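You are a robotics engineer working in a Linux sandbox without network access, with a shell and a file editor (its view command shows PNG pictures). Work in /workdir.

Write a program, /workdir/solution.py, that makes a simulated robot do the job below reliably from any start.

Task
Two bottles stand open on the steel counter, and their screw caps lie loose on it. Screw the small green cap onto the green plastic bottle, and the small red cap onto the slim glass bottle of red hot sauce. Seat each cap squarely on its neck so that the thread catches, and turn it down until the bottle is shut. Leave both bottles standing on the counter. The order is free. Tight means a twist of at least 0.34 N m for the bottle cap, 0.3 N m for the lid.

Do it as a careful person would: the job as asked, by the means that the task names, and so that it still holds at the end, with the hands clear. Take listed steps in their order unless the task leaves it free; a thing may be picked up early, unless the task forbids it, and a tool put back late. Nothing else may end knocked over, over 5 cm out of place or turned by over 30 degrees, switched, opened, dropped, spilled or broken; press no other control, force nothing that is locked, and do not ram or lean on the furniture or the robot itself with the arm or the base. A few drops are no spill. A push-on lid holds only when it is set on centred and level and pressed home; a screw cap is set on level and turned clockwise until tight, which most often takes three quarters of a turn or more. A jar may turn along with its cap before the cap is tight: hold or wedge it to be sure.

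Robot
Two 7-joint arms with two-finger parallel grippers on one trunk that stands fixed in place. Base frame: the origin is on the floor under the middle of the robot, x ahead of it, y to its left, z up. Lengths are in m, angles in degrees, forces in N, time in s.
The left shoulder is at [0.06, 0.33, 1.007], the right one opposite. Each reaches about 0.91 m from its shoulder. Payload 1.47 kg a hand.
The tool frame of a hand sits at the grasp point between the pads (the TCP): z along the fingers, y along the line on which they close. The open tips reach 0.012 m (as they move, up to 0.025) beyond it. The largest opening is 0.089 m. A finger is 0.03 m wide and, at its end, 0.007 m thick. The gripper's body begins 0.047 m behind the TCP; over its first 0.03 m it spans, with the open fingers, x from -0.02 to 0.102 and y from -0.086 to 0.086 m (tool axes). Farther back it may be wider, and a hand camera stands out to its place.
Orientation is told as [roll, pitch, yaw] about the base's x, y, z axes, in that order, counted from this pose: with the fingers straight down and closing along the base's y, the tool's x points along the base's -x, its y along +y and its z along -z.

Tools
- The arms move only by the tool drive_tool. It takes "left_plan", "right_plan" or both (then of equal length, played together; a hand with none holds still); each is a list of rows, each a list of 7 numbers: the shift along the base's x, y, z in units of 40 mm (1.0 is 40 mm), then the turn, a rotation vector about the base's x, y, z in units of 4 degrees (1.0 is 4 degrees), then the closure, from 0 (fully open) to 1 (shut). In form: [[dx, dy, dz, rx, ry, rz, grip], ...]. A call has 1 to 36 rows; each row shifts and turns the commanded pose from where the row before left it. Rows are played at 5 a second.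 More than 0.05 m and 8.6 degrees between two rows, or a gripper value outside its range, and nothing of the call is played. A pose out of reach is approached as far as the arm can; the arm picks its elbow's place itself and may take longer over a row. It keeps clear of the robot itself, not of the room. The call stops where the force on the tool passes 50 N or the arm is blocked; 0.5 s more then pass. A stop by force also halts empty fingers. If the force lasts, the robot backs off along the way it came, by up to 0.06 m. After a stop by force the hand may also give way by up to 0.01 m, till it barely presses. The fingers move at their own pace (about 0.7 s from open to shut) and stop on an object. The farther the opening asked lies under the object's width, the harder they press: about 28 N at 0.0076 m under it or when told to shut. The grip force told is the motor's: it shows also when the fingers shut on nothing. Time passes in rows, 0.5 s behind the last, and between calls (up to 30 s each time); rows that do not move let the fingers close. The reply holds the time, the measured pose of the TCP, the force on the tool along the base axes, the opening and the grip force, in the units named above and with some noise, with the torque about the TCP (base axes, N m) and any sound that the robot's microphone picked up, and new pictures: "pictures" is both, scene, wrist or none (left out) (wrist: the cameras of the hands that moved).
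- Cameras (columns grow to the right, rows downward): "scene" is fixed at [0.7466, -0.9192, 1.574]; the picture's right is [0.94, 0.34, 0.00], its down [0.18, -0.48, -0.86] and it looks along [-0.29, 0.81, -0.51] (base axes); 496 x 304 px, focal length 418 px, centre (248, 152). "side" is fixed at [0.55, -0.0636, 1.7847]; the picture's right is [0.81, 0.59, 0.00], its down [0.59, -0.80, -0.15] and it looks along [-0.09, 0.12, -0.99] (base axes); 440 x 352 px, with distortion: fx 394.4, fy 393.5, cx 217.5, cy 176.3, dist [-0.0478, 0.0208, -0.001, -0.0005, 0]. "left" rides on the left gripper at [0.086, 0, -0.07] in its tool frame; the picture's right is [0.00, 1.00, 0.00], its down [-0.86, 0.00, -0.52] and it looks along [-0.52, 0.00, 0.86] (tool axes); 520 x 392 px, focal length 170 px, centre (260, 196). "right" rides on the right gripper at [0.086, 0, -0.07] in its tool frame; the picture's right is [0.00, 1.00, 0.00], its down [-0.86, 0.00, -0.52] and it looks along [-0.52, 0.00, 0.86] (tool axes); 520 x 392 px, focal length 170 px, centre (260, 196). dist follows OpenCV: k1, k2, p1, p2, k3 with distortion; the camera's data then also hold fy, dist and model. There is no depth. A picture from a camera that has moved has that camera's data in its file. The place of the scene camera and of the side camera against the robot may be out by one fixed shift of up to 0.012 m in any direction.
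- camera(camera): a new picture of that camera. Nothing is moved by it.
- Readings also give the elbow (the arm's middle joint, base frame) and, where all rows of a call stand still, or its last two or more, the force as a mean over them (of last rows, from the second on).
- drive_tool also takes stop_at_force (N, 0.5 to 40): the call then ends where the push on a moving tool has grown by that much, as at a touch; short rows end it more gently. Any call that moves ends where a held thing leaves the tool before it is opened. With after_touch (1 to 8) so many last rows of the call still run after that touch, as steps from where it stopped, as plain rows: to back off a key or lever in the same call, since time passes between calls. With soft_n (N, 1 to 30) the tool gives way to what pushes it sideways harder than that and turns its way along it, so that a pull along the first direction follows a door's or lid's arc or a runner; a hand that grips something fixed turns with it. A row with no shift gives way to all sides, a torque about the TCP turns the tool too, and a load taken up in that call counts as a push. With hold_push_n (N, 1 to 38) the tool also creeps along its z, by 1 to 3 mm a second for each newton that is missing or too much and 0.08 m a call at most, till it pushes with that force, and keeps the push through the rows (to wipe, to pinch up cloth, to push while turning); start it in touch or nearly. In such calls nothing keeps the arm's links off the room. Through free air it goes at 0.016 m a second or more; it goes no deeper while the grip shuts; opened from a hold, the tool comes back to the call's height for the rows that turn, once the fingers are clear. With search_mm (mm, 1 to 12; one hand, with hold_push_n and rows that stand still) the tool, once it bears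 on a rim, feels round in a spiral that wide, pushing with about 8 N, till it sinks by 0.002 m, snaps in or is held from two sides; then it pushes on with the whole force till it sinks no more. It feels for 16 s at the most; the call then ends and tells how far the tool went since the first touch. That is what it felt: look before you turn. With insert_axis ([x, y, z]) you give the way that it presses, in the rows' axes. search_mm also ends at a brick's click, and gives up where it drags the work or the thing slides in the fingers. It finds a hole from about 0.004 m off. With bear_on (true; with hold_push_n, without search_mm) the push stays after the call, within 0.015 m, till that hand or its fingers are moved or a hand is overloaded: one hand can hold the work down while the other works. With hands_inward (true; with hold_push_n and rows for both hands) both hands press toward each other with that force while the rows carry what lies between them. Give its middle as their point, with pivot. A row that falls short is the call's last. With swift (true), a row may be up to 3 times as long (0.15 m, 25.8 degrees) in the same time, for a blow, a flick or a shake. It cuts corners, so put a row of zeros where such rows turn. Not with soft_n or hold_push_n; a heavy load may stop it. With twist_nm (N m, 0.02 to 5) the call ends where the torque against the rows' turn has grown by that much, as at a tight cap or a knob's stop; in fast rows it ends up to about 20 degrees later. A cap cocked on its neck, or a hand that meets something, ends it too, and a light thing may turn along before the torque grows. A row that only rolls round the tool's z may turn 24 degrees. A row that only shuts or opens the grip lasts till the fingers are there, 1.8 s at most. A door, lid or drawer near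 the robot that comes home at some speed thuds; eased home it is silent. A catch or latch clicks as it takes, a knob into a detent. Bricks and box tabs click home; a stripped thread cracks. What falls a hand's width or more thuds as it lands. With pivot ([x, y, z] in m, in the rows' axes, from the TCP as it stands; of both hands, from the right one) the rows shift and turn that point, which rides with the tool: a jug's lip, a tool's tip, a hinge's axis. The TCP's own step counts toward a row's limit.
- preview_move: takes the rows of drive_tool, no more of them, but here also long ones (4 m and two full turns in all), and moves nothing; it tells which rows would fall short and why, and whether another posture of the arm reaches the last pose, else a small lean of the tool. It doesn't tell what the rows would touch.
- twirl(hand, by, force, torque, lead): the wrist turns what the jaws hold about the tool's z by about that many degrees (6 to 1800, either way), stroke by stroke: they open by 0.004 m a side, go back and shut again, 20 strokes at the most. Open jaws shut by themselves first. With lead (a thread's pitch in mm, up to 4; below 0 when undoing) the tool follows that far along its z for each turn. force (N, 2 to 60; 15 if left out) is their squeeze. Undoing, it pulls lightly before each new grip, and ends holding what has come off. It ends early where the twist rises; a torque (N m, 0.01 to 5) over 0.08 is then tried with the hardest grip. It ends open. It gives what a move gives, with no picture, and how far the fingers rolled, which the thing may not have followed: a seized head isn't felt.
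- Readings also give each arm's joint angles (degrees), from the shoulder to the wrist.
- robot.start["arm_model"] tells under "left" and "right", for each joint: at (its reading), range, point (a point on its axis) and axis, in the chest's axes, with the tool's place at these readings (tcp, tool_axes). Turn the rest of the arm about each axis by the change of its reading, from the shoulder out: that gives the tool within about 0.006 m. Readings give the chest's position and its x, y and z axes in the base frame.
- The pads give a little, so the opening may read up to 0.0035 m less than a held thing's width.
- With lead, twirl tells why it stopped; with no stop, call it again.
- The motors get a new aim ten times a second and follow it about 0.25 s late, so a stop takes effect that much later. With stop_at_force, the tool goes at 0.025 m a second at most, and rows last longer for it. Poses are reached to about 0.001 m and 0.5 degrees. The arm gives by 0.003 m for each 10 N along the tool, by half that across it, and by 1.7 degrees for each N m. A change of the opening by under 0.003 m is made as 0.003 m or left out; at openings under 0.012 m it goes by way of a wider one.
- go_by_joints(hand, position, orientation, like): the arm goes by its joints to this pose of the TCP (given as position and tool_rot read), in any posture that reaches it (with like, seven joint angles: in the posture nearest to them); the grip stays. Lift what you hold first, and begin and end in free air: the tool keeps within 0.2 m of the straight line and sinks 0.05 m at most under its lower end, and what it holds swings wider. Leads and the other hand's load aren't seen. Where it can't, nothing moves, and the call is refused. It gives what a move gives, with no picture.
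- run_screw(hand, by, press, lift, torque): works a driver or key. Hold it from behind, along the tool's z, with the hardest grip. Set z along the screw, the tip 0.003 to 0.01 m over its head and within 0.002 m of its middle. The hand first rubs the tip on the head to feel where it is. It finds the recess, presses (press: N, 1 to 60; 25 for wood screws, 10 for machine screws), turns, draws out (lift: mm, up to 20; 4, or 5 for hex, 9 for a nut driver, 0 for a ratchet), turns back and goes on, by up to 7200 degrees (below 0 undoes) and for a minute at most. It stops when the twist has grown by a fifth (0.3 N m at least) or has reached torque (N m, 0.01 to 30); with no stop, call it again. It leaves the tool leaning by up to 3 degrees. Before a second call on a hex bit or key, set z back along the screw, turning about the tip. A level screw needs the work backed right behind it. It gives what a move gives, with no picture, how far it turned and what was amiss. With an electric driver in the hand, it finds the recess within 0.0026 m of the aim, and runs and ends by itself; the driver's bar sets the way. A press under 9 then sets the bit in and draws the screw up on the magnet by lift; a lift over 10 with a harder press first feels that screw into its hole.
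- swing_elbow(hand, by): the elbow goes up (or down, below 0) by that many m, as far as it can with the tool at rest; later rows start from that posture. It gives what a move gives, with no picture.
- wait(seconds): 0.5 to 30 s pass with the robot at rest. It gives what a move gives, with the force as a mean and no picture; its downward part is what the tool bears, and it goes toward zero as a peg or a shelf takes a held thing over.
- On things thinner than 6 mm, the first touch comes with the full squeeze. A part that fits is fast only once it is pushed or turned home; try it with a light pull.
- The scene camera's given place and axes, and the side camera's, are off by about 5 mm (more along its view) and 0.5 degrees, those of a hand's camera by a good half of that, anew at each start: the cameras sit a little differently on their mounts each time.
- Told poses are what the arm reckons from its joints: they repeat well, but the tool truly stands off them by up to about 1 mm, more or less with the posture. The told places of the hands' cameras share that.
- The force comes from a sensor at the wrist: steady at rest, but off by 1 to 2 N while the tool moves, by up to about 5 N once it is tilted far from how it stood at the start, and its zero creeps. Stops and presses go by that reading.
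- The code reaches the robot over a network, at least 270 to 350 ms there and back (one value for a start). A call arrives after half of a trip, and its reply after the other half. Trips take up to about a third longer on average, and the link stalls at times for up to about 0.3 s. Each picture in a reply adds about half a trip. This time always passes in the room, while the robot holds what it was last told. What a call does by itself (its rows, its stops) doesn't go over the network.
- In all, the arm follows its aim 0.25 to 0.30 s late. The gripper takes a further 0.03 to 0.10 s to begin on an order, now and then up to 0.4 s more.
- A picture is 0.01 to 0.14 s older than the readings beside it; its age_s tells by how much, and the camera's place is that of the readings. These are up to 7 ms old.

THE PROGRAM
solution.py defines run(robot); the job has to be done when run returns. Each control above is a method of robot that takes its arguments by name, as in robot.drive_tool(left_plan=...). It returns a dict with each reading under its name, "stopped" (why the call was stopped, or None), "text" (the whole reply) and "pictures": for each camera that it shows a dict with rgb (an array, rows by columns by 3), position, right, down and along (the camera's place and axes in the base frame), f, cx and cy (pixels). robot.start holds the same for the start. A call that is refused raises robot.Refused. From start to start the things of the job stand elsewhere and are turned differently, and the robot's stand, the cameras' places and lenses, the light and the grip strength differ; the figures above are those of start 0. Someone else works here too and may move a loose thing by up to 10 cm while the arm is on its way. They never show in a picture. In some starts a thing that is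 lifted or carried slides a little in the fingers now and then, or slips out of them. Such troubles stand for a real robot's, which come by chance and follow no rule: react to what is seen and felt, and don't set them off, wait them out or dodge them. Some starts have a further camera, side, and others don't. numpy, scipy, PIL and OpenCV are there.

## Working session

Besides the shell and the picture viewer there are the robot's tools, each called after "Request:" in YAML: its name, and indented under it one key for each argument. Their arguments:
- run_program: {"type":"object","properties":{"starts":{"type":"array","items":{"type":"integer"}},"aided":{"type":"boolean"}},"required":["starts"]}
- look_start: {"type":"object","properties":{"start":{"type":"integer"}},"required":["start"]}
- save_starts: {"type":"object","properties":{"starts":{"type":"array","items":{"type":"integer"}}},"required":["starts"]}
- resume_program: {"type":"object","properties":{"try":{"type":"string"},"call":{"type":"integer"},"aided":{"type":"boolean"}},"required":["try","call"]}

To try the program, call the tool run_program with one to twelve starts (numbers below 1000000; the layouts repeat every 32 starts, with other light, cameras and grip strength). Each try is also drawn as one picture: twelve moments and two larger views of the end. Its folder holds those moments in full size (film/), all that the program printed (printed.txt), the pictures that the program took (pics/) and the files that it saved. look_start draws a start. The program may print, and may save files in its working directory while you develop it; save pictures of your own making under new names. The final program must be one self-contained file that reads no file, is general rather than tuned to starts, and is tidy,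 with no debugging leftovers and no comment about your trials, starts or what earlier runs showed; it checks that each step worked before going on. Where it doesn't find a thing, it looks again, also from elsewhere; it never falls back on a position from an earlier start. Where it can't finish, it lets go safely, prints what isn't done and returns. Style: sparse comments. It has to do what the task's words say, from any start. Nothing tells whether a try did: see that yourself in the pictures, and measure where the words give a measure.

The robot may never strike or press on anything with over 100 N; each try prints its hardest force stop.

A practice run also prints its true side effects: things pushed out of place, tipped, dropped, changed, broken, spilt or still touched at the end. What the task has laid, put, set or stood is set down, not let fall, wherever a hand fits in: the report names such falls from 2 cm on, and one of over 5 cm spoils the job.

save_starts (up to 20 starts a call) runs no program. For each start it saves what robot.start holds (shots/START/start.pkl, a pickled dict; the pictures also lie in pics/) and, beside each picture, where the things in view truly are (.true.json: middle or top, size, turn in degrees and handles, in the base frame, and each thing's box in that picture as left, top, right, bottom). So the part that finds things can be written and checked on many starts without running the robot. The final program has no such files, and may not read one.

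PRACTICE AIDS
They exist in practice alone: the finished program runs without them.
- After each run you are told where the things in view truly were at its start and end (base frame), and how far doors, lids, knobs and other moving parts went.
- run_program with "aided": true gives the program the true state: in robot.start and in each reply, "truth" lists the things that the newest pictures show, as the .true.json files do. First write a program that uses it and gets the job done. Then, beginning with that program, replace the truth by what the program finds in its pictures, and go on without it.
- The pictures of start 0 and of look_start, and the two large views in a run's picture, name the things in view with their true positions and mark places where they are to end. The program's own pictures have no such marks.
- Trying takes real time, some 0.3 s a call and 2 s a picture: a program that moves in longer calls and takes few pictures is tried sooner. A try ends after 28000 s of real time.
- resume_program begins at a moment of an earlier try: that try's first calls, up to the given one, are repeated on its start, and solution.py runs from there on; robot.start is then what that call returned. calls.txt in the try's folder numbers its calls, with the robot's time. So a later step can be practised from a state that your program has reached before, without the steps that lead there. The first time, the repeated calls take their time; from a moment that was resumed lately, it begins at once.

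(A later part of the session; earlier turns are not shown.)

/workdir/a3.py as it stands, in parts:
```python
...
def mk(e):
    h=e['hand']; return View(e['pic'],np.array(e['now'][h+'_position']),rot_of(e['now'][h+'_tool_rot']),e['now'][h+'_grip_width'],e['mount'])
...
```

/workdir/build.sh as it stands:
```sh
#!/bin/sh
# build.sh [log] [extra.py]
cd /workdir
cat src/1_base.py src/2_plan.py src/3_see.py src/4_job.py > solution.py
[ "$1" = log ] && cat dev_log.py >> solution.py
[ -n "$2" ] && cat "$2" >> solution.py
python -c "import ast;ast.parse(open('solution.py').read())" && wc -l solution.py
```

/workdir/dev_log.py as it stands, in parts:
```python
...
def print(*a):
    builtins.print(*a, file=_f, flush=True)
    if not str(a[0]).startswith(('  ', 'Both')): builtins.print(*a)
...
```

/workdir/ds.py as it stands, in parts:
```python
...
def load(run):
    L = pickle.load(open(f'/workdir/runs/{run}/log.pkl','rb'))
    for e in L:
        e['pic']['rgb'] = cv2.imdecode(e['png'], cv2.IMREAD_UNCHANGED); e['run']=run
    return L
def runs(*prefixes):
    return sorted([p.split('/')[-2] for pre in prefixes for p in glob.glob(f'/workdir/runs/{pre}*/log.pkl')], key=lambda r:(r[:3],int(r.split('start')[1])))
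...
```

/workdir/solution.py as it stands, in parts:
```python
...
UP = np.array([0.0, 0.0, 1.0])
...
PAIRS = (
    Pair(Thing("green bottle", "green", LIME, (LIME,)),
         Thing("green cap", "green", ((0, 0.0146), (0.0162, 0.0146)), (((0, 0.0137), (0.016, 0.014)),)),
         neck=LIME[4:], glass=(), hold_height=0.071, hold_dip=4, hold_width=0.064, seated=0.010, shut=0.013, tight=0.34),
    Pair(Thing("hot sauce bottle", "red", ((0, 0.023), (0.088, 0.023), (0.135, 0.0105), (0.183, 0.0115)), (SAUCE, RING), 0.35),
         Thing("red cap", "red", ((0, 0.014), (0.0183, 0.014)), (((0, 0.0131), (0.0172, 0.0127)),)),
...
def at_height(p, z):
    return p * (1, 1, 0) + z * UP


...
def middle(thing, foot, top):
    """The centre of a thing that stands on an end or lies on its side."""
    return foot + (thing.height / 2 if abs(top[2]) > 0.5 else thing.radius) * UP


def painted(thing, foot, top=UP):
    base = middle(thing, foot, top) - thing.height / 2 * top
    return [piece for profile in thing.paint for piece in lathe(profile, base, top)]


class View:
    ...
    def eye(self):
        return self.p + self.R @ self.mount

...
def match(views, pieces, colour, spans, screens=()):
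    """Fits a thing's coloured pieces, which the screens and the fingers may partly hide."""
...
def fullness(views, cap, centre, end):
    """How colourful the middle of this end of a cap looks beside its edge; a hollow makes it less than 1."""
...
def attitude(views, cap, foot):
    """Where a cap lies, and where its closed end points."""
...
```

```bash
cd /workdir; cat src/4_job.py; cat dev_log.py; cat x4.py; cat xhead.py; cat sub.py; cat a3.py a5.py
```

```text
class Bot:
    """The robot's controls, with its latest readings."""

    def __init__(self, robot):
        self.robot, self.now = robot, dict(robot.start)
        self.closure = {hand: 0.0 for hand in OTHER}
        self.mounts = {hand: (robot.start["pictures"][hand]["position"] - self.position(hand)) @ self.rotation(hand)
                       for hand in OTHER}

    def call(self, control, **arguments):
        try:
            reply = getattr(self.robot, control)(**arguments)
        except self.robot.Refused as refusal:
            raise Trouble(f"{control} was refused: {refusal}")
        self.now.update(reply)
        return reply

    def position(self, hand):
        return np.array(self.now[hand + "_position"])

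    def rotation(self, hand):
        return rot_of(self.now[hand + "_tool_rot"])

    def width(self, hand):
        return self.now[hand + "_grip_width"]

    def holds(self, hand, width, play=0.003):
        return abs(self.width(hand) - width) < play and self.now[hand + "_grip_force"] > 5

    def spin_to(self, hand, q):
        """The turn about the vertical that brings a downward hand to this posture."""
        change = np.degrees(q) - self.now[hand + "_joint angles"]
        return SIDE[hand] * (change[6] - change[0])

    def look(self, hand):
        self.call("wait", seconds=0.5)
        picture = self.call("camera", camera=hand)["pictures"][hand]
        return View(picture, self.position(hand), self.rotation(hand), self.width(hand), self.mounts[hand])

    def drive(self, hand, shift=(0, 0, 0), turn=(0, 0, 0), rows=1, **stops):
        """Plays a straight move in equal rows; returns why it was stopped, if it was."""
        row = [*(np.divide(shift, 0.04 * rows).tolist() + np.divide(turn, 4 * rows).tolist()), self.closure[hand]]
        for done in range(0, rows, 36):
            plan = {hand + "_plan": [row] * min(36, rows - done)}
            stopped = self.call("drive_tool", pictures="none", **plan, **stops)["stopped"]
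            if stopped:
                return stopped
        return None

    def move(self, hand, p, R=None, spin=0.0, step=0.025):
        """Goes straight to a pose, or to a point while spinning about the vertical."""
        for turn in (spin * UP, 0 * UP):
            shift = p - self.position(hand)
            if R is not None:
                turn = Rotation.from_matrix(R @ self.rotation(hand).T).as_rotvec(degrees=True)
            stopped = self.drive(hand, shift, turn, int(max(norm(shift) / step, norm(turn) / 8)) + 1)
            if stopped or norm(p - self.position(hand)) < 0.002:
                break
        if norm(p - self.position(hand)) > 0.005:
            raise Trouble(f"the {hand} hand fell short: {stopped}")

    def settle(self, hand, p):
        """Nudges the hand until it stands closely over a point."""
        self.move(hand, p, step=0.008)
        for _ in range(6):
            miss = at_height(p - self.position(hand), 0)
            if norm(miss) < 0.0004:
                break
            self.drive(hand, 0.8 * miss)

    def rise(self, hand, height):
        """Takes a downward hand straight up; a tilted one is set upright on the way."""
        _, tilt, yaw = self.now[hand + "_tool_rot"]
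        if abs(tilt) > 5:
            self.move(hand, self.position(hand) + LOW * UP, step=0.012)
            self.move(hand, self.position(hand), top_rot(yaw))
        self.move(hand, at_height(self.position(hand), height), step=0.018)

    def lower(self, hand, depth, force=3):
        """Goes down gently; tells whether something was touched."""
        return self.drive(hand, -depth * UP, rows=int(abs(depth) / 0.0015) + 1, stop_at_force=force) is not None

    def grip(self, hand, opening):
        self.closure[hand] = float(1 - opening / OPEN)
        self.drive(hand)

    def swing(self, hand, body):
        """Goes by the joints to a planned posture."""
        self.call("go_by_joints", hand=hand, position=body.p.tolist(), orientation=angles_of(body.R).tolist(),
                  like=np.degrees(body.q).tolist())
        if norm(body.p - self.position(hand)) > 0.01:
            raise Trouble(f"the {hand} arm stopped in its swing: {self.now['stopped']}")


class Job:
    def __init__(self, robot):
        self.bot, self.plan = Bot(robot), Planner(robot.start)
        self.todo = list(PAIRS)
        self.moved = {pair: np.zeros(3) for pair in PAIRS}
        self.unseen = set()  # things that the last survey did not find on the counter
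        self.lost = set()  # caps that are not on their necks either

    def park(self, hand):
        self.bot.swing(hand, self.plan.parked[hand])

    def survey(self):
        """Finds the bottles and the loose caps, from more and more places."""
        wanted = [pair.bottle for pair in PAIRS] + [pair.cap for pair in self.todo]
        views = []
        for count, (x, y, yaw) in enumerate(STATIONS):
            for hand, arm in self.plan.arms.items():
                q = arm.posture(np.array([x, y * arm.side, 1.14]), top_rot(yaw * arm.side))
                self.bot.swing(hand, Body(arm, q, OPEN))
                views.append(self.bot.look(hand))
            found = {}
            if count:
                calibrate(views[0::2])
                calibrate(views[1::2])
                for thing in wanted:
                    foot = search(views, thing, found)
                    if foot is not None:
                        found[thing] = foot
            if len(found) == len(wanted):
                break
        for hand in OTHER:
            self.park(hand)
        self.unseen = set(wanted) - set(found)
        self.lost &= self.unseen
        self.plan.note(found)

    def confirm(self, hand, thing):
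        """Looks again at a thing that the hand is nearing."""
        foot = locate(self.bot.look(hand), thing, self.plan.at[thing], self.plan.top.get(thing, UP))
        if foot is None or norm(foot - self.plan.at[thing]) > 0.01:
            raise Trouble(f"the {thing.name} is no longer where it was")
        self.plan.at[thing] = foot
        return foot

    def close_on_bottle(self, hold):
        bot, hand, pair = self.bot, hold.hand, hold.pair
        bot.move(hand, pair.grip_point(self.confirm(hand, pair.bottle), hold.R), hold.R)
        bot.grip(hand, 0)
        if not bot.holds(hand, pair.hold_width, 0.005):
            raise Trouble(f"the {pair.bottle.name} is not between the fingers")

    def carry_bottle(self, hold, place):
        """Takes the held bottle to place, stands it there and opens the fingers."""
        bot, hand, bottle = self.bot, hold.hand, hold.pair.bottle
        offset = bot.position(hand) - self.plan.at[bottle]
        try:
            bot.move(hand, bot.position(hand) + hold.lift * UP, hold.R, step=0.004)
            bot.move(hand, place + offset + hold.lift * UP, hold.R, step=0.012)
        finally:
            foot = at_height(bot.position(hand) - offset, COUNTER)
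            self.moved[hold.pair] += foot - self.plan.at[bottle]
            self.plan.at[bottle] = foot
            bot.lower(hand, hold.lift + 0.004)
            bot.grip(hand, OPEN)

    @contextmanager
    def holding(self, hold):
        """Takes the bottle from the side to its place, and leaves it standing whatever happens."""
        bot, hand, pair, ahead = self.bot, hold.hand, hold.pair, hold.R[:, 2]
        bot.swing(hand, Body(self.plan.arms[hand], hold.way[-1], OPEN))
        try:
            for back in (BACK, BACK / 2, 0):
                point = pair.grip_point(self.confirm(hand, pair.bottle), hold.R)
                bot.move(hand, point - back * ahead, hold.R, step=0.025 if back == BACK else 0.012)
            self.close_on_bottle(hold)
            origin = self.plan.at[pair.bottle]
            if hold.lift:
                self.carry_bottle(hold, hold.place)
                if hold.pick:
                    self.close_on_bottle(hold)
            yield
            if hold.pick and pair not in self.todo and norm(self.moved[pair]) > ASTRAY:
                if norm(self.moved[pair] + origin - self.plan.at[pair.bottle]) < ASTRAY:
                    self.carry_bottle(hold, origin)
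        finally:
            bot.grip(hand, OPEN)
            p = bot.position(hand)
            p -= ahead * max(0, BACK + (p - self.plan.at[pair.bottle]) @ (ahead * (1, 1, 0)) + DEEP)
            bot.move(hand, p, hold.R, step=0.015)
            bot.move(hand, at_height(p, COUNTER + pair.hold_height + RISE), hold.R)
            self.park(hand)

    def take_cap(self, pick, cap):
        """Grips the cap with the finger tips just off the counter; gives its foot in the tool frame."""
        bot, hand, upright, R = self.bot, pick.hand, top_rot(pick.yaw), top_rot(pick.yaw, pick.tilt)
        bot.grip(hand, PICK_OPENING)
        bot.move(hand, pick_point(self.plan.at[cap]) + 0.12 * UP, upright)
        bot.move(hand, pick_point(self.confirm(hand, cap)) + LOW * UP, upright)
        point = pick_point(self.confirm(hand, cap), R)
        bot.move(hand, point + LOW * UP, R)
        if not bot.lower(hand, LOW + 0.007) or bot.position(hand)[2] > point[2] + 0.012:
            raise Trouble(f"the fingers did not find the counter round the {cap.name}")
        height = bot.position(hand)[2] + 0.0012
        if not pick.tilt:
            point = self.confirm(hand, cap)
        bot.move(hand, at_height(point, height), R)
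        bot.grip(hand, 0)
        if not bot.holds(hand, 2 * cap.radius):
            raise Trouble(f"the {cap.name} is not between the fingers")
        return (self.plan.at[cap] - bot.position(hand)) @ bot.rotation(hand) * (1, 0, 1)

    def carry_cap(self, pick, goal, spin):
        self.bot.rise(pick.hand, pick.height)
        self.bot.move(pick.hand, at_height(goal, pick.height), spin=spin)

    def set_down(self, release, place):
        """Lowers the held cap until it or the fingers meet the counter."""
        bot, hand, R = self.bot, release.hand, top_rot(release.yaw, release.tilt)
        bot.move(hand, pick_point(place) + LOW * UP, top_rot(release.yaw), step=0.018)
        bot.move(hand, pick_point(place, R) + LOW * UP, R)
        bot.lower(hand, LOW + 0.004)

    @contextmanager
    def reaching(self, pick, body, cap):
        """Swings the hand in; afterwards lays back a cap that is still held, lets go and withdraws."""
        bot, hand = self.bot, pick.hand
        bot.swing(hand, body)
        try:
            yield
        except Trouble:
            if bot.holds(hand, 2 * cap.radius):
                self.carry_cap(pick, self.plan.at[cap], bot.spin_to(hand, pick.bodies[-1].q))
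                self.set_down(pick, self.plan.at[cap])
            raise
        finally:
            bot.grip(hand, PICK_OPENING)
            bot.rise(hand, max(pick.over.p[2], pick.bodies[-1].p[2]))
            bot.grip(hand, OPEN)
            self.park(hand)

    def shift_cap(self, shift):
        pick, cap = shift.pick, shift.cap
        with self.reaching(pick, pick.bodies[-1], cap):
            self.take_cap(pick, cap)
            self.carry_cap(pick, shift.place, pick.spin)
            self.set_down(shift.release, shift.place)
            self.plan.at[cap], self.plan.top[cap] = shift.place, shift.top
            if shift.top[2] > 0.5:
                del self.plan.top[cap]

    def sight_neck(self, hold, grip, rim, screens):
        """Looks past the held cap at the neck from two sides; gives the TCP that puts the cap's edge on the rim."""
        bot, hand, pair = self.bot, hold.pick.hand, hold.pair
        foot = rim - pair.bottle.height * UP
        hover, yaw = pair.hover_point(foot), angles_of(hold.pick.over.R)[2]
        bot.move(hand, at_height(bot.position(hand), hover[2]), step=0.008)
        for spin in (np.copysign(90, -SIDE[hand] * hold.pick.over.q[6]), 0):
            bot.move(hand, hover, top_rot(yaw + spin))
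            view = bot.look(hand)
            edge = locate_cap(view, pair.cap, view.p + view.R @ grip - 0.005 * UP, 0.009)
            if edge is None or not bot.holds(hand, 2 * pair.cap.radius):
                raise Trouble(f"the {pair.cap.name} is not seen between the fingers")
            shift = sideways(view, pair, foot, [*screens, *lathe(pair.cap.profile, edge)])
            if shift is None:
                raise Trouble(f"the {pair.bottle.name} is not seen from above")
            foot = foot + shift
        return at_height(foot - view.R @ grip, rim[2] + view.p[2] - edge[2])

    def seat_cap(self, hold, grip, rim, screens):
        """Lets the cap down over the neck onto the thread; where it meets the rim, feels for the way in."""
        bot, hand, pair = self.bot, hold.pick.hand, hold.pair
        for offset in PROBES:
            point = self.sight_neck(hold, grip, rim, screens)
            bot.settle(hand, point + 0.005 * UP + offset * bot.rotation(hand)[:, 0])
            touched = bot.lower(hand, pair.seated + 0.01)
            if offset == PROBES[-1] and bot.position(hand)[2] > point[2] - 0.004:
                bot.drive(hand, rows=3, hold_push_n=6, search_mm=5)
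            if touched and bot.position(hand)[2] < point[2] - pair.seated + 0.004:
                return
        raise Trouble(f"the {pair.cap.name} does not go over the neck")

    def tighten(self, hold, rim):
        """Turns the seated cap until the twist rises, and checks that it has gone down the thread."""
        bot, hand, pair = self.bot, hold.pick.hand, hold.pair
        height = rim[2] - pair.seated + 0.003 + tip_reach(2 * pair.cap.radius)
        bot.grip(hand, TWIRL_OPENING)
        bot.move(hand, at_height(bot.position(hand), height), step=0.008)
        reply = bot.call("twirl", hand=hand, by=540, force=15, torque=pair.tight + 0.09, lead=3)
        bot.grip(hand, TWIRL_OPENING)
        bot.move(hand, at_height(bot.position(hand), height + 0.03), step=0.01)
        edge = locate_cap(bot.look(hold.hand), pair.cap, rim - pair.shut * UP, 0.005)
        print("   twirl", reply["stopped"], reply["fingers rolled"], edge if edge is None else edge - rim + pair.shut * UP)
        if "torque asked for" not in (reply["stopped"] or "") or edge is None or edge[2] > rim[2] - pair.shut + 0.0015:
            raise Trouble(f"the {pair.cap.name} did not come tight")

    def shut(self, hold):
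        """Caps the held bottle with the other hand."""
        bot, pick, pair = self.bot, hold.pick, hold.pair
        view = bot.look(hold.hand)
        rim = locate_rim(view, pair, self.plan.at[pair.bottle])
        if rim is None:
            raise Trouble(f"the neck of the {pair.bottle.name} is not to be seen")
        on_neck = pair.cap in self.unseen
        if on_neck and locate_cap(view, pair.cap, rim - pair.seated * UP, 0.004) is None:
            self.lost.add(pair.cap)
            return
        with self.reaching(pick, pick.over if on_neck else pick.bodies[-1], pair.cap):
            if on_neck:
                bot.move(pick.hand, pair.hover_point(rim - pair.bottle.height * UP), pick.over.R)
            else:
                grip = self.take_cap(pick, pair.cap)
                self.carry_cap(pick, rim, pick.spin)
                self.seat_cap(hold, grip, rim, view.hand())
            self.tighten(hold, rim)
            self.todo.remove(pair)
            del self.plan.at[pair.cap]

    def next_step(self):
        """Capping comes first, then putting back the bottles that were moved aside."""
        standing = [pair for pair in PAIRS if pair.bottle not in self.unseen]
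        pairs = [pair for pair in standing if pair in self.todo and pair.cap in self.plan.at and pair.cap not in self.lost]
        homes = (self.plan.homing(pair, self.plan.at[pair.bottle] - self.moved[pair])
                 for pair in standing if norm(self.moved[pair]) > ASTRAY)
        return self.plan.next_step(pairs) or next(filter(None, homes), None)

    def work(self):
        """Does what can be done after a survey; tells whether there was anything."""
        for done in range(8):
            step = self.next_step()
            if not step:
                break
            if isinstance(step, Shift):
                self.shift_cap(step)
                return True
            with self.holding(step):
                if step.pick:
                    self.shut(step)
        return done > 0

    def run(self):
        for _ in range(ROUNDS):
            try:
                self.survey()
                if not self.work():
                    break
            except Trouble as trouble:
                print(f"Looking again: {trouble}.")
        left = [f"the {pair.cap.name} is not screwed on" for pair in self.todo]
        left += [f"the {pair.bottle.name} was not seen standing" for pair in PAIRS if pair.bottle in self.unseen]
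        left += [f"the {pair.bottle.name} is not back in its place" for pair in PAIRS if norm(self.moved[pair]) > ASTRAY]
        print(f"Not done: {'; '.join(left)}." if left else "Both bottles are shut and stand on the counter.")


def run(robot):
    Job(robot).run()


import pickle, builtins
_f = open('dev.txt', 'w')
def print(*a):
    builtins.print(*a, file=_f, flush=True)
    if not str(a[0]).startswith(('  ', 'Both')): builtins.print(*a)
np.set_printoptions(precision=4, suppress=True, linewidth=200)
NM = {'lime juice bottle': PAIRS[0].bottle, 'bottle cap': PAIRS[0].cap, 'hot sauce bottle': PAIRS[1].bottle, 'lid': PAIRS[1].cap}
TRUTH, LOG, NOW = {}, [], {'n': 0}
def _note(reply):
    for t in reply.get('truth') or []:
        if t['name'] in NM: TRUTH[NM[t['name']]] = t
def _mm(v): return None if v is None else np.round(1000 * np.asarray(v), 1)
def _foot(thing): return np.array(TRUTH[thing]['centre']) - thing.height / 2 * UP if thing in TRUTH else np.zeros(3)
_call, _look, _init, _lower = Bot.call, Bot.look, Bot.__init__, Bot.lower
def call(self, control, **kw):
    reply = _call(self, control, **kw); NOW['n'] += 1; _note(reply); st = reply.get('stopped')
    if st and 'as much as was asked' not in st: print('   [stop] call', NOW['n'], 't', reply['time_s'], control, st[:150])
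    if reply.get('sound'): print('   [sound]', NOW['n'], reply['sound'])
    if 'search_mm' in kw: print('   [search]', reply['time_s'], self.position(kw and [k for k in kw if k.endswith('_plan')][0][:-5]))
    return reply
def init(self, robot):
    _init(self, robot); _note(robot.start); NOW['bot'] = self
def lower(self, hand, depth, force=3):
    z = self.position(hand)[2]; out = _lower(self, hand, depth, force)
    print('   lower', NOW['n'], hand, _mm(depth), 'went', _mm(z - self.position(hand)[2]), out); return out
def look(self, hand):
    v = _look(self, hand); pic = self.now['pictures'][hand]; v.index = len(LOG)
    LOG.append(dict(hand=hand, call=NOW['n'], pic={k: x for k, x in pic.items() if k != 'rgb'}, png=cv2.imencode('.png', np.asarray(pic['rgb']))[1], uses=[], mount=v.mount,
                    now={k: x for k, x in self.now.items() if k not in ('pictures', 'arm_model', 'text')}, truth={k.name: t for k, t in TRUTH.items()}))
    return v
Bot.call, Bot.look, Bot.__init__, Bot.lower = call, look, init, lower
_fit = fit
def fit(*a):
    out = _fit(*a); NOW['q'] = out[1]; return out
def _wrap(name):
    real = globals()[name]
    def method(v, what, *a):
        out = real(v, what, *a); thing = getattr(what, 'bottle', what); w = v[-1] if isinstance(v, list) else v
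        LOG[w.index]['uses'].append((name, thing.name, [np.array(x) for x in a if isinstance(x, np.ndarray)], out))
        true = _foot(thing) + (thing.height * UP if name == 'locate_rim' else 0) if TRUTH else a[0] if name != 'search' else 0
        print('   view', w.index, 'call', NOW['n'], name, thing.name, 'q %.2f' % NOW['q'], None if out is None or np.ndim(out) != 1 else _mm((out - true) @ (w.R if name != 'search' else np.eye(3))))
        return out
    globals()[name] = method
for _n in ('search', 'locate', 'locate_rim', 'locate_cap'): _wrap(_n)
_sideways = sideways
def sideways(v, pair, foot, screens):
    out = _sideways(v, pair, foot, screens); LOG[v.index]['uses'].append(('sideways', pair.bottle.name, [foot], out))
    print('   view', v.index, 'sideways q %.2f' % NOW['q'], _mm(out)); return out
_settle = Bot.settle
def settle(self, hand, p):
    n = NOW['n']; _settle(self, hand, p); print('   settle', NOW['n'] - n, _mm(self.position(hand) - p))
Bot.settle = settle
_sight = Job.sight_neck
def sight(self, hold, grip, rim, screens):
    out = _sight(self, hold, grip, rim, screens); R = self.bot.rotation(hold.pick.hand)
    u = [u for e in LOG[-1:] for u in e['uses'] if u[0] == 'locate_cap'][-1]
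    print('   sight grip', _mm(grip), 'cap-reckoned', _mm((u[3] - u[2][0] - 0.005 * UP) @ R), 'point-rim', _mm((out - rim) @ R)); return out
Job.sight_neck = sight
_next = Job.next_step
def next_step(self):
    h = _next(self)
    if isinstance(h, Shift): print('  shift', NOW['n'], h.cap.name, h.pick.hand, 'from', self.plan.at[h.cap], self.plan.top.get(h.cap), h.pick.yaw, h.pick.tilt, 'to', h.place, h.top, h.release.yaw, h.release.tilt, 'height %.3f' % h.pick.height)
    elif h: print('  step', NOW['n'], h.pair.cap.name, h.hand, h.yaw, h.place - self.plan.at[h.pair.bottle], 'lift', h.lift, bool(h.pick))
    return h
Job.next_step = next_step
_run = run
def run(robot):
    try: _run(robot)
    finally:
        pickle.dump(LOG, open('log.pkl', 'wb'))
        print('  end t', NOW['bot'].now['time_s'], 'calls', NOW['n'], 'pics', len(LOG))
TOPS = {}
_look2 = Bot.look
def look2(self, hand):
    v = _look2(self, hand); LOG[-1]['tops'] = {k.name: t.copy() for k, t in TOPS.items()}; return v
Bot.look = look2
def stations(job, n):
    for x, y, yaw in STATIONS[:n]:
        for hand, arm in job.plan.arms.items():
            job.bot.swing(hand, Body(arm, arm.posture(np.array([x, y * arm.side, 1.14]), top_rot(yaw * arm.side)), OPEN)); job.bot.look(hand); LOG[-1]['station'] = True
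    for hand in OTHER: job.park(hand)
def run(robot):
    import time
    job = Job(robot); caps = [p.cap for p in PAIRS]
    try:
        for c in caps: TOPS[c] = UP
        job.survey()
        for k in range(4):
            for c in caps:
                sign = -1 if k < 2 else 1
                job.plan.top[c] = sign * TOPS[c]
                sh = next(job.plan.shifts(c, True), None) or next(job.plan.shifts(c, False), None)
                if not sh: print('  no shift', c.name); continue
                print('  shift', NOW['n'], c.name, sh.pick.hand, job.plan.at[c], job.plan.top[c], sh.pick.yaw, sh.pick.tilt, 'to', sh.place, sh.top, sh.release.yaw, sh.release.tilt)
                try: job.shift_cap(sh); TOPS[c] = sign * sh.top
                except Trouble as t: print('  trouble', t)
            stations(job, 3)
            for c in caps:
                t = TRUTH[c]; print('  true', c.name, t, 'miss', _mm(np.array(t['centre']) - job.plan.at[c]), TOPS[c])
                job.plan.at[c] = at_height(np.array(t['centre']), COUNTER)
    finally:
        pickle.dump(LOG, open('log.pkl', 'wb'))
def resumed(robot):
    pics = {h: robot.camera(camera=h)['pictures'][h] for h in OTHER}
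    st = dict(robot.start); st.update(robot.wait(seconds=0.5)); st['pictures'] = pics
    robot.start = st
    return robot
B,P,S,J,D='src/1_base.py','src/2_plan.py','src/3_see.py','src/4_job.py','dev_log.py'
def sub(path, old, new, count=1):
    s=open(path).read(); assert s.count(old)>=1, (path, old); open(path,'w').write(s.replace(old,new,count))
def between(path, start, end, new):
    s=open(path).read(); a=s.index(start); b=s.index(end,a) if end else len(s); open(path,'w').write(s[:a]+new+s[b:])
import ds, cv2, numpy as np, sys
from solution import *
def mk(e):
    h=e['hand']; return View(e['pic'],np.array(e['now'][h+'_position']),rot_of(e['now'][h+'_tool_rot']),e['now'][h+'_grip_width'],e['mount'])
if __name__=='__main__':
  ims=[];lab=[]
  for spec in sys.argv[1:]:
    run,idx=spec.split(':'); L=ds.load(run)
    for i in map(int,idx.split(',')):
      name,thing,args,out=L[i]['uses'][-1]
      pair=[p for p in PAIRS if thing in (p.cap.name,p.bottle.name)][0]
      for e in L[i-1:i+1]:
        v=mk(e); c=np.array(e['truth'][pair.bottle.name]['centre']); foot=at_height(c,0.8)
        u=v.project(foot+0.165*UP); W,H=60,60; S=6
        x0,y0=int(u[0]-W/2),int(u[1]-H/2)
        im=cv2.resize(e['pic']['rgb'][y0:y0+H,x0:x0+W],None,fx=S,fy=S,interpolation=cv2.INTER_CUBIC)
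        t=cv2.resize(np.uint8(np.clip(v.tints['red'][y0:y0+H,x0:x0+W]*500,0,255)),None,fx=S,fy=S,interpolation=cv2.INTER_CUBIC)[...,None].repeat(3,2)
        for f,col in ((out-pair.bottle.height*UP,(0,255,255)),(foot,(0,255,0))):
            pts,_=v.outline(lathe(pair.bottle.paint[-1],f),lathe(pair.glass,f))
            for p in v.project(pts): cv2.circle(t,(int((p[0]-x0+.5)*S),int((p[1]-y0+.5)*S)),1,col,-1)
        ims+=[im,t]; lab+=[f'{run} {i}','']
  ds.sheet(ims,'v/a.png',1500,lab)
import ds, time
from solution import *
from a3 import mk
L=ds.load('026_start3')
for idx in ((0,1,2,3),(8,9,10,11),(20,21,22,23),(30,31,32,33),(42,43,44,45),(4,),(5,),(6,),(7,),(14,),(15,),(16,),(17,),(18,),(19,),(28,),(29,),(39,),(40,),(41,)):
    V=[mk(L[i]) for i in idx]
    for cap in (p.cap for p in PAIRS):
        if len(idx)==1 and L[idx[0]]['uses'][0][1]!=cap.name: continue
        t=L[idx[-1]]['truth'][cap.name]; foot=at_height(np.array(t['centre']),0.8); t0=time.time()
        tops = [UP] + [np.array([np.cos(a), np.sin(a), 0]) for a in np.radians(range(0, 180, 12))]
        q=[match(V, painted(cap, foot, top), cap.colour, 0.009 * np.eye(3)[:2])[1] for top in tops]
        f,top=attitude(V,cap,foot); c=middle(cap,f,top)
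        print(idx,cap.name[:3],t['tilt'],'->',top.round(2),np.round(1000*(f-foot)[:2],1),'q up %.2f side %.2f'%(q[0],max(q[1:])),'full %.2f %.2f'%(fullness(V,cap,c,top),fullness(V,cap,c,-top)),'%.1fs'%((time.time()-t0)/2))
```

```bash
cd /workdir; cat ds.py tplan.py; ls runs; ls runs/026_start3; cat runs/026_start3/dev.txt | grep -v "^   view" | cut -c1-220 | head -70
```

```text
import pickle, glob, cv2, numpy as np
np.set_printoptions(precision=4, suppress=True, linewidth=200)
def load(run):
    L = pickle.load(open(f'/workdir/runs/{run}/log.pkl','rb'))
    for e in L:
        e['pic']['rgb'] = cv2.imdecode(e['png'], cv2.IMREAD_UNCHANGED); e['run']=run
    return L
def runs(*prefixes):
    return sorted([p.split('/')[-2] for pre in prefixes for p in glob.glob(f'/workdir/runs/{pre}*/log.pkl')], key=lambda r:(r[:3],int(r.split('start')[1])))
def sheet(ims, out, width=1600, labels=None):
    rows=[];cur=[];w=0
    for k,im in enumerate(ims):
        im=np.ascontiguousarray(im)
        if labels: cv2.putText(im,str(labels[k]),(3,14),cv2.FONT_HERSHEY_SIMPLEX,0.45,(0,0,0),3); cv2.putText(im,str(labels[k]),(3,14),cv2.FONT_HERSHEY_SIMPLEX,0.45,(255,255,0),1)
        if cur and w+im.shape[1]>width: rows.append(cur);cur=[];w=0
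        cur.append(im);w+=im.shape[1]
    rows.append(cur)
    W=max(sum(i.shape[1] for i in r) for r in rows); R=[]
    for r in rows:
        h=max(i.shape[0] for i in r)
        x=np.hstack([cv2.copyMakeBorder(i,0,h-i.shape[0],0,0,0) for i in r])
        R.append(cv2.copyMakeBorder(x,0,0,0,W-x.shape[1],0))
    cv2.imwrite(out,np.vstack(R)[...,::-1])
"""tplan.py A B [seed [mode]]  mode: noise | move | drop"""
import pickle, json, glob, time, sys
exec(open('src/1_base.py').read()+open('src/2_plan.py').read())
np.set_printoptions(precision=3,suppress=True,linewidth=200)
NM={'lime juice bottle':PAIRS[0].bottle,'hot sauce bottle':PAIRS[1].bottle,'bottle cap':PAIRS[0].cap,'lid':PAIRS[1].cap}
def load(i):
    s=pickle.load(open(f'shots/{i}/start.pkl','rb')); at={}
    for f in glob.glob(f'shots/{i}/pics/*.true.json'):
        for t in json.load(open(f))['things']:
            if t['name'] in NM: at[NM[t['name']]]=np.r_[t['centre'][:2],0.8]
    if PAIRS[0].cap not in at: at[PAIRS[0].cap]=at[PAIRS[1].cap]-(0,0.46,0)
    return s,{k:at[k] for k in NM.values()}
def play(P):
    todo=list(PAIRS); msg=''; home=dict(P.at)
    for _ in range(12):
        if not todo: break
        h=P.next_step(todo)
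        if not h: msg+=' NO PLAN!!! '+str({k.name:v[:2] for k,v in P.at.items()})+str(list(P.top.values())); break
        if isinstance(h,Shift):
            msg+=f' | SHIFT {h.cap.colour[0]} {h.pick.hand[0]} {(100*(h.place-P.at[h.cap])[:2]).round().astype(int)} t{h.pick.tilt},{h.release.tilt} y{h.pick.yaw:.0f},{h.release.yaw} h{h.pick.height:.2f}'
            P.at[h.cap]=h.place; P.top[h.cap]=h.top
            if h.top[2]>.5: del P.top[h.cap]
            continue
        sh=(h.place-P.at[h.pair.bottle])[:2]*100
        msg+=f' | {h.pair.cap.colour[0]} {h.hand[0]} y{h.yaw:.0f} c{h.cost:.1f}'+(f' sh{sh.round().astype(int)}' if sh.any() else '')+(' HIGH' if h.lift>0.01 else '')
        if h.pick: todo.remove(h.pair); del P.at[h.pair.cap]
        else: msg+=' CLEARING'
        if not (h.pick and norm(sh)>3.5): P.at[h.pair.bottle]=h.place
    else: msg+=' LOOP!!!'
    for pair in PAIRS:
        if norm(P.at[pair.bottle]-home[pair.bottle])>ASTRAY and not todo:
            h=P.homing(pair,home[pair.bottle]); msg+=' | home' if h else ' | NO HOME!!!'
            if h: P.at[pair.bottle]=h.place
    return msg
if __name__=='__main__':
  seed=int(sys.argv[3]) if len(sys.argv)>3 else 0; mode=sys.argv[4] if len(sys.argv)>4 else ''
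  for i in range(int(sys.argv[1]),int(sys.argv[2])):
    rng=np.random.default_rng(1000*seed+i); s,at=load(i); x0=at[PAIRS[1].cap][0]; msg=''
    if mode: at={k:v+rng.normal(0,0.0015,3)*(1,1,0) for k,v in at.items()}
    P=Planner(s); P.note(at)
    while mode in('move','drop'):
        t=list(at)[rng.integers(4) if mode=='move' else rng.integers(2,4)]; a=rng.uniform(0,6.28); p=at[t]+rng.uniform(0.04,0.1 if mode=='move' else 0.22)*np.array([np.cos(a),np.sin(a),0])
        if x0-0.085<p[0]<x0+0.14 and all(np.linalg.norm(p-v)>t.radius+k.radius+(0.015 if mode=='move' else 0) for k,v in at.items() if k!=t):
            P.note({t:p}); msg=f'{t.name} {p[:2]}'
            if mode=='drop':
                k=rng.integers(3); a=rng.uniform(0,6.28)
                if k: P.top[t]=-UP if k==1 else np.array([np.cos(a),np.sin(a),0]); msg+=' down' if k==1 else ' side'
            break
    t=time.time(); print(i,msg,play(P),f'{time.time()-t:.1f}s',flush=True)
003_start0
004_start0
005_start0
006_start0
007_start0
008_start0
009_start0
010_start0
011_start0
012_start0
013_start1
013_start10
013_start11
013_start12
013_start2
013_start3
013_start4
013_start5
013_start6
013_start7
013_start8
013_start9
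014_start9
016_start9
017_start13
017_start14
017_start15
017_start16
017_start17
017_start18
017_start19
017_start20
017_start21
017_start22
017_start23
017_start24
018_start13
019_start0
020_start1
020_start10
020_start11
020_start12
020_start2
020_start3
020_start4
020_start5
020_start6
020_start7
020_start8
020_start9
021_start1
022_start1
023_start1
024_start7
025_start1
026_start3
calls.txt
dev.txt
film
film.png
log.pkl
pics
printed.txt
solution.py
  shift 14 green cap right [ 0.4796 -0.2299  0.8   ] [-0. -0. -1.] -120 -33 to [ 0.4796 -0.2799  0.8   ] [0.2588 0.9659 0.    ] -105 55
   lower 24 right 47.0 went 41.1 True
   lower 33 right 44.0 went 38.6 True
  shift 39 red cap left [0.4792 0.2304 0.8   ] [-0. -0. -1.] 90 -33 to [0.4792 0.2054 0.8   ] [-0. -1.  0.] 90 55
   lower 49 left 47.0 went 40.2 True
   lower 58 left 44.0 went 39.5 True
  true green cap {'name': 'bottle cap', 'centre': [0.477, -0.303, 0.808], 'size': [0.029, 0.029, 0.016], 'yaw': 149.0, 'tilt': 180, 'foot_top_z': [0.8, 0.816]} miss [ -2.6 -23.1   8. ] [-0.2588 -0.9659 -0.    ]
  true red cap {'name': 'lid', 'centre': [0.479, 0.195, 0.814], 'size': [0.028, 0.028, 0.018], 'yaw': -180.0, 'tilt': 90, 'foot_top_z': [0.8, 0.828]} miss [ -0.2 -10.4  14. ] [ 0.  1. -0.]
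  shift 84 green cap right [ 0.477 -0.303  0.8  ] [0.2588 0.9659 0.    ] -105.00000000000001 0 to [ 0.477 -0.328  0.8  ] [-0.  0.  1.] -105 55
   lower 94 right 47.0 went 38.8 True
   lower 103 right 44.0 went 30.6 True
  shift 109 red cap left [0.479 0.195 0.8  ] [-0. -1.  0.] 89.99999999999999 0 to [0.479 0.22  0.8  ] [ 0. -0.  1.] 90 55
   lower 119 left 47.0 went 40.4 True
   lower 128 left 44.0 went 39.2 True
  true green cap {'name': 'bottle cap', 'centre': [0.483, -0.315, 0.808], 'size': [0.029, 0.029, 0.016], 'yaw': 139.0, 'tilt': 180, 'foot_top_z': [0.8, 0.816]} miss [ 6. 13.  8.] [ 0. -0. -1.]
  true red cap {'name': 'lid', 'centre': [0.479, 0.225, 0.809], 'size': [0.028, 0.028, 0.018], 'yaw': 179.0, 'tilt': 180, 'foot_top_z': [0.8, 0.818]} miss [-0.  5.  9.] [-0.  0. -1.]
  shift 155 green cap right [ 0.483 -0.315  0.8  ] [ 0. -0. -1.] -105 -33 to [ 0.483 -0.34   0.8  ] [0.2588 0.9659 0.    ] -105 55
   lower 165 right 47.0 went 39.9 True
   [stop] call 172 t 359.0 drive_tool stopped in row 2 (right hand): the held thing left the tool; the commanded pose is now the measured one
   lower 174 right 44.0 went 40.0 True
  shift 180 red cap left [0.479 0.225 0.8  ] [-0.  0. -1.] 90 -33 to [0.479 0.2   0.8  ] [-0. -1.  0.] 90 55
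   lower 190 left 47.0 went 39.9 True
   [stop] call 196 t 414.1 drive_tool stopped in row 1 (left hand): the held thing left the tool; the commanded pose is now the measured one
   lower 199 left 44.0 went 39.2 True
  true green cap {'name': 'bottle cap', 'centre': [0.51, -0.292, 0.808], 'size': [0.029, 0.029, 0.016], 'yaw': 156.0, 'tilt': 180, 'foot_top_z': [0.8, 0.816]} miss [27. 48.  8.] [0.2588 0.9659 0.    ]
  true red cap {'name': 'lid', 'centre': [0.525, 0.201, 0.814], 'size': [0.028, 0.028, 0.018], 'yaw': 89.0, 'tilt': 90, 'foot_top_z': [0.798, 0.829]} miss [46.  1. 14.] [-0. -1.  0.]
  shift 225 green cap right [ 0.51  -0.292  0.8  ] [0.2588 0.9659 0.    ] -105.00000000000001 0 to [ 0.485 -0.292  0.8  ] [0. 0. 1.] -105 55
   lower 235 right 47.0 went 39.3 True
   lower 244 right 44.0 went 29.4 True
  shift 250 red cap left [0.525 0.201 0.8  ] [-0. -1.  0.] 89.99999999999999 0 to [0.475 0.201 0.8  ] [-0. -0.  1.] 90 55
   lower 260 left 47.0 went 40.5 True
  trouble the red cap is no longer where it was
  true green cap {'name': 'bottle cap', 'centre': [0.487, -0.285, 0.808], 'size': [0.029, 0.029, 0.016], 'yaw': 156.0, 'tilt': 180, 'foot_top_z': [0.8, 0.816]} miss [2. 7. 8.] [0. 0. 1.]
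  true red cap {'name': 'lid', 'centre': [0.525, 0.201, 0.814], 'size': [0.028, 0.028, 0.018], 'yaw': 89.0, 'tilt': 90, 'foot_top_z': [0.798, 0.829]} miss [-3.2  1.3 14. ] [-0. -1.  0.]
```

```bash
cd /workdir; export OMP_NUM_THREADS=1; cat > a6.py <<'EOF'
import ds, time, sys
from solution import *
from a3 import mk
for run in ds.runs(*sys.argv[1:]):
    L=ds.load(run); out=[]
    for i,e in enumerate(L):
        for u in e['uses']:
            if u[0]=='locate' and 'cap' in u[1]:
                cap=[p.cap for p in PAIRS if p.cap.name==u[1]][0]; t=e['truth'][cap.name]
                v=mk(e); h=v.p[2]-0.8235
                if not 0.02<h<0.06: continue
                foot=at_height(np.array(t['centre']),0.8)
                tops = [UP] + [np.array([np.cos(a), np.sin(a), 0]) for a in np.radians(range(0, 180, 12))]
                q=[match([v], painted(cap, foot, top), cap.colour, 0.009 * np.eye(3)[:2])[1] for top in tops]
                f,top=attitude([v],cap,foot); c=middle(cap,f,top)
                print(run,i,cap.name[:3],t['tilt'],'h %.3f'%h,top.round(2),'q up %.2f side %.2f'%(q[0],max(q[1:])),'full %.2f %.2f'%(fullness([v],cap,c,top),fullness([v],cap,c,-top)))
EOF
./build.sh; python a6.py 019 020 025 026
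```

```text
1161 solution.py
019_start0 10 gre 0 h 0.030 [0. 0. 1.] q up 0.65 side 0.55 full 1.12 0.95
019_start0 27 red 0 h 0.029 [0. 0. 1.] q up 0.74 side 0.66 full 1.23 0.95
020_start1 10 gre 0 h 0.029 [0. 0. 1.] q up 0.67 side 0.59 full 1.08 0.95
020_start1 32 red 0 h 0.029 [0. 0. 1.] q up 0.74 side 0.68 full 1.21 0.95
020_start2 10 gre 0 h 0.030 [0. 0. 1.] q up 0.62 side 0.49 full 1.14 0.95
020_start2 24 red 0 h 0.029 [0. 0. 1.] q up 0.73 side 0.70 full 1.16 0.95
020_start3 10 red 0 h 0.030 [0. 0. 1.] q up 0.77 side 0.65 full 1.29 0.95
020_start3 29 gre 0 h 0.030 [0. 0. 1.] q up 0.72 side 0.65 full 1.15 0.95
020_start4 10 red 0 h 0.030 [0. 0. 1.] q up 0.76 side 0.66 full 1.29 0.95
020_start4 32 gre 0 h 0.029 [0. 0. 1.] q up 0.74 side 0.65 full 1.11 0.95
020_start5 10 gre 0 h 0.030 [0. 0. 1.] q up 0.70 side 0.61 full 1.13 0.95
020_start5 22 red 0 h 0.030 [0. 0. 1.] q up 0.76 side 0.72 full 1.22 0.95
020_start5 35 red 180 h 0.030 [-0. -0. -1.] q up 0.70 side 0.68 full 0.95 0.68
020_start5 72 red 180 h 0.029 [-0. -0. -1.] q up 0.68 side 0.65 full 0.95 0.70
020_start5 104 red 170 h 0.030 [-0. -0. -1.] q up 0.67 side 0.65 full 0.95 0.66
020_start5 119 red 180 h 0.029 [-0. -0. -1.] q up 0.68 side 0.65 full 0.95 0.71
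020_start5 160 red 180 h 0.029 [-0. -0. -1.] q up 0.68 side 0.64 full 0.95 0.69
020_start5 196 red 180 h 0.029 [-0. -0. -1.] q up 0.67 side 0.66 full 0.95 0.69
020_start5 226 red 180 h 0.029 [-0. -0. -1.] q up 0.68 side 0.67 full 0.95 0.68
020_start5 268 red 180 h 0.029 [-0. -0. -1.] q up 0.68 side 0.66 full 0.95 0.64
020_start5 314 red 180 h 0.030 [-0. -0. -1.] q up 0.69 side 0.67 full 0.95 0.64
020_start6 10 red 0 h 0.030 [0. 0. 1.] q up 0.76 side 0.73 full 1.29 0.95
020_start6 26 gre 0 h 0.030 [0. 0. 1.] q up 0.74 side 0.68 full 1.14 0.95
020_start7 11 red 0 h 0.030 [0. 0. 1.] q up 0.71 side 0.69 full 1.18 0.95
020_start7 54 red 0 h 0.030 [0. 0. 1.] q up 0.74 side 0.68 full 1.29 0.95
020_start7 69 gre 0 h 0.030 [0. 0. 1.] q up 0.68 side 0.58 full 1.12 0.95
020_start8 10 gre 0 h 0.030 [0. 0. 1.] q up 0.69 side 0.58 full 1.05 0.95
020_start8 25 red 0 h 0.029 [0. 0. 1.] q up 0.76 side 0.70 full 1.29 0.95
020_start9 10 red 0 h 0.030 [0. 0. 1.] q up 0.74 side 0.70 full 1.15 0.95
020_start9 22 gre 0 h 0.030 [0. 0. 1.] q up 0.58 side 0.49 full 1.15 0.95
020_start10 11 red 0 h 0.030 [0. 0. 1.] q up 0.74 side 0.69 full 1.29 0.95
020_start10 41 gre 0 h 0.029 [0. 0. 1.] q up 0.66 side 0.53 full 1.20 0.95
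020_start11 11 red 0 h 0.030 [0. 0. 1.] q up 0.78 side 0.72 full 1.29 0.95
020_start11 38 gre 0 h 0.030 [0. 0. 1.] q up 0.57 side 0.47 full 1.13 0.95
020_start12 10 gre 0 h 0.029 [-0. -0. -1.] q up 0.70 side 0.60 full 0.95 0.94
020_start12 22 red 0 h 0.029 [0. 0. 1.] q up 0.72 side 0.65 full 1.29 0.95
025_start1 10 gre 0 h 0.040 [0. 0. 1.] q up 0.67 side 0.55 full 1.10 0.95
025_start1 22 red 0 h 0.039 [0. 0. 1.] q up 0.73 side 0.72 full 1.29 0.95
026_start3 5 gre 0 h 0.039 [0. 0. 1.] q up 0.74 side 0.63 full 1.09 0.95
026_start3 7 red 0 h 0.039 [0. 0. 1.] q up 0.77 side 0.65 full 1.29 0.95
026_start3 15 gre 180 h 0.039 [-0. -0. -1.] q up 0.75 side 0.63 full 0.95 0.62
026_start3 18 red 90 h 0.040 [0.1  0.99 0.  ] q up 0.59 side 0.71 full 0.95 0.75
026_start3 27 gre 180 h 0.039 [-0. -0. -1.] q up 0.75 side 0.64 full 0.95 0.63
026_start3 29 red 180 h 0.039 [-0. -0. -1.] q up 0.67 side 0.62 full 0.95 0.68
026_start3 37 gre 180 h 0.039 [-0. -0. -1.] q up 0.74 side 0.62 full 0.95 0.60
026_start3 40 red 90 h 0.040 [1. 0. 0.] q up 0.46 side 0.74 full 0.95 0.95
```

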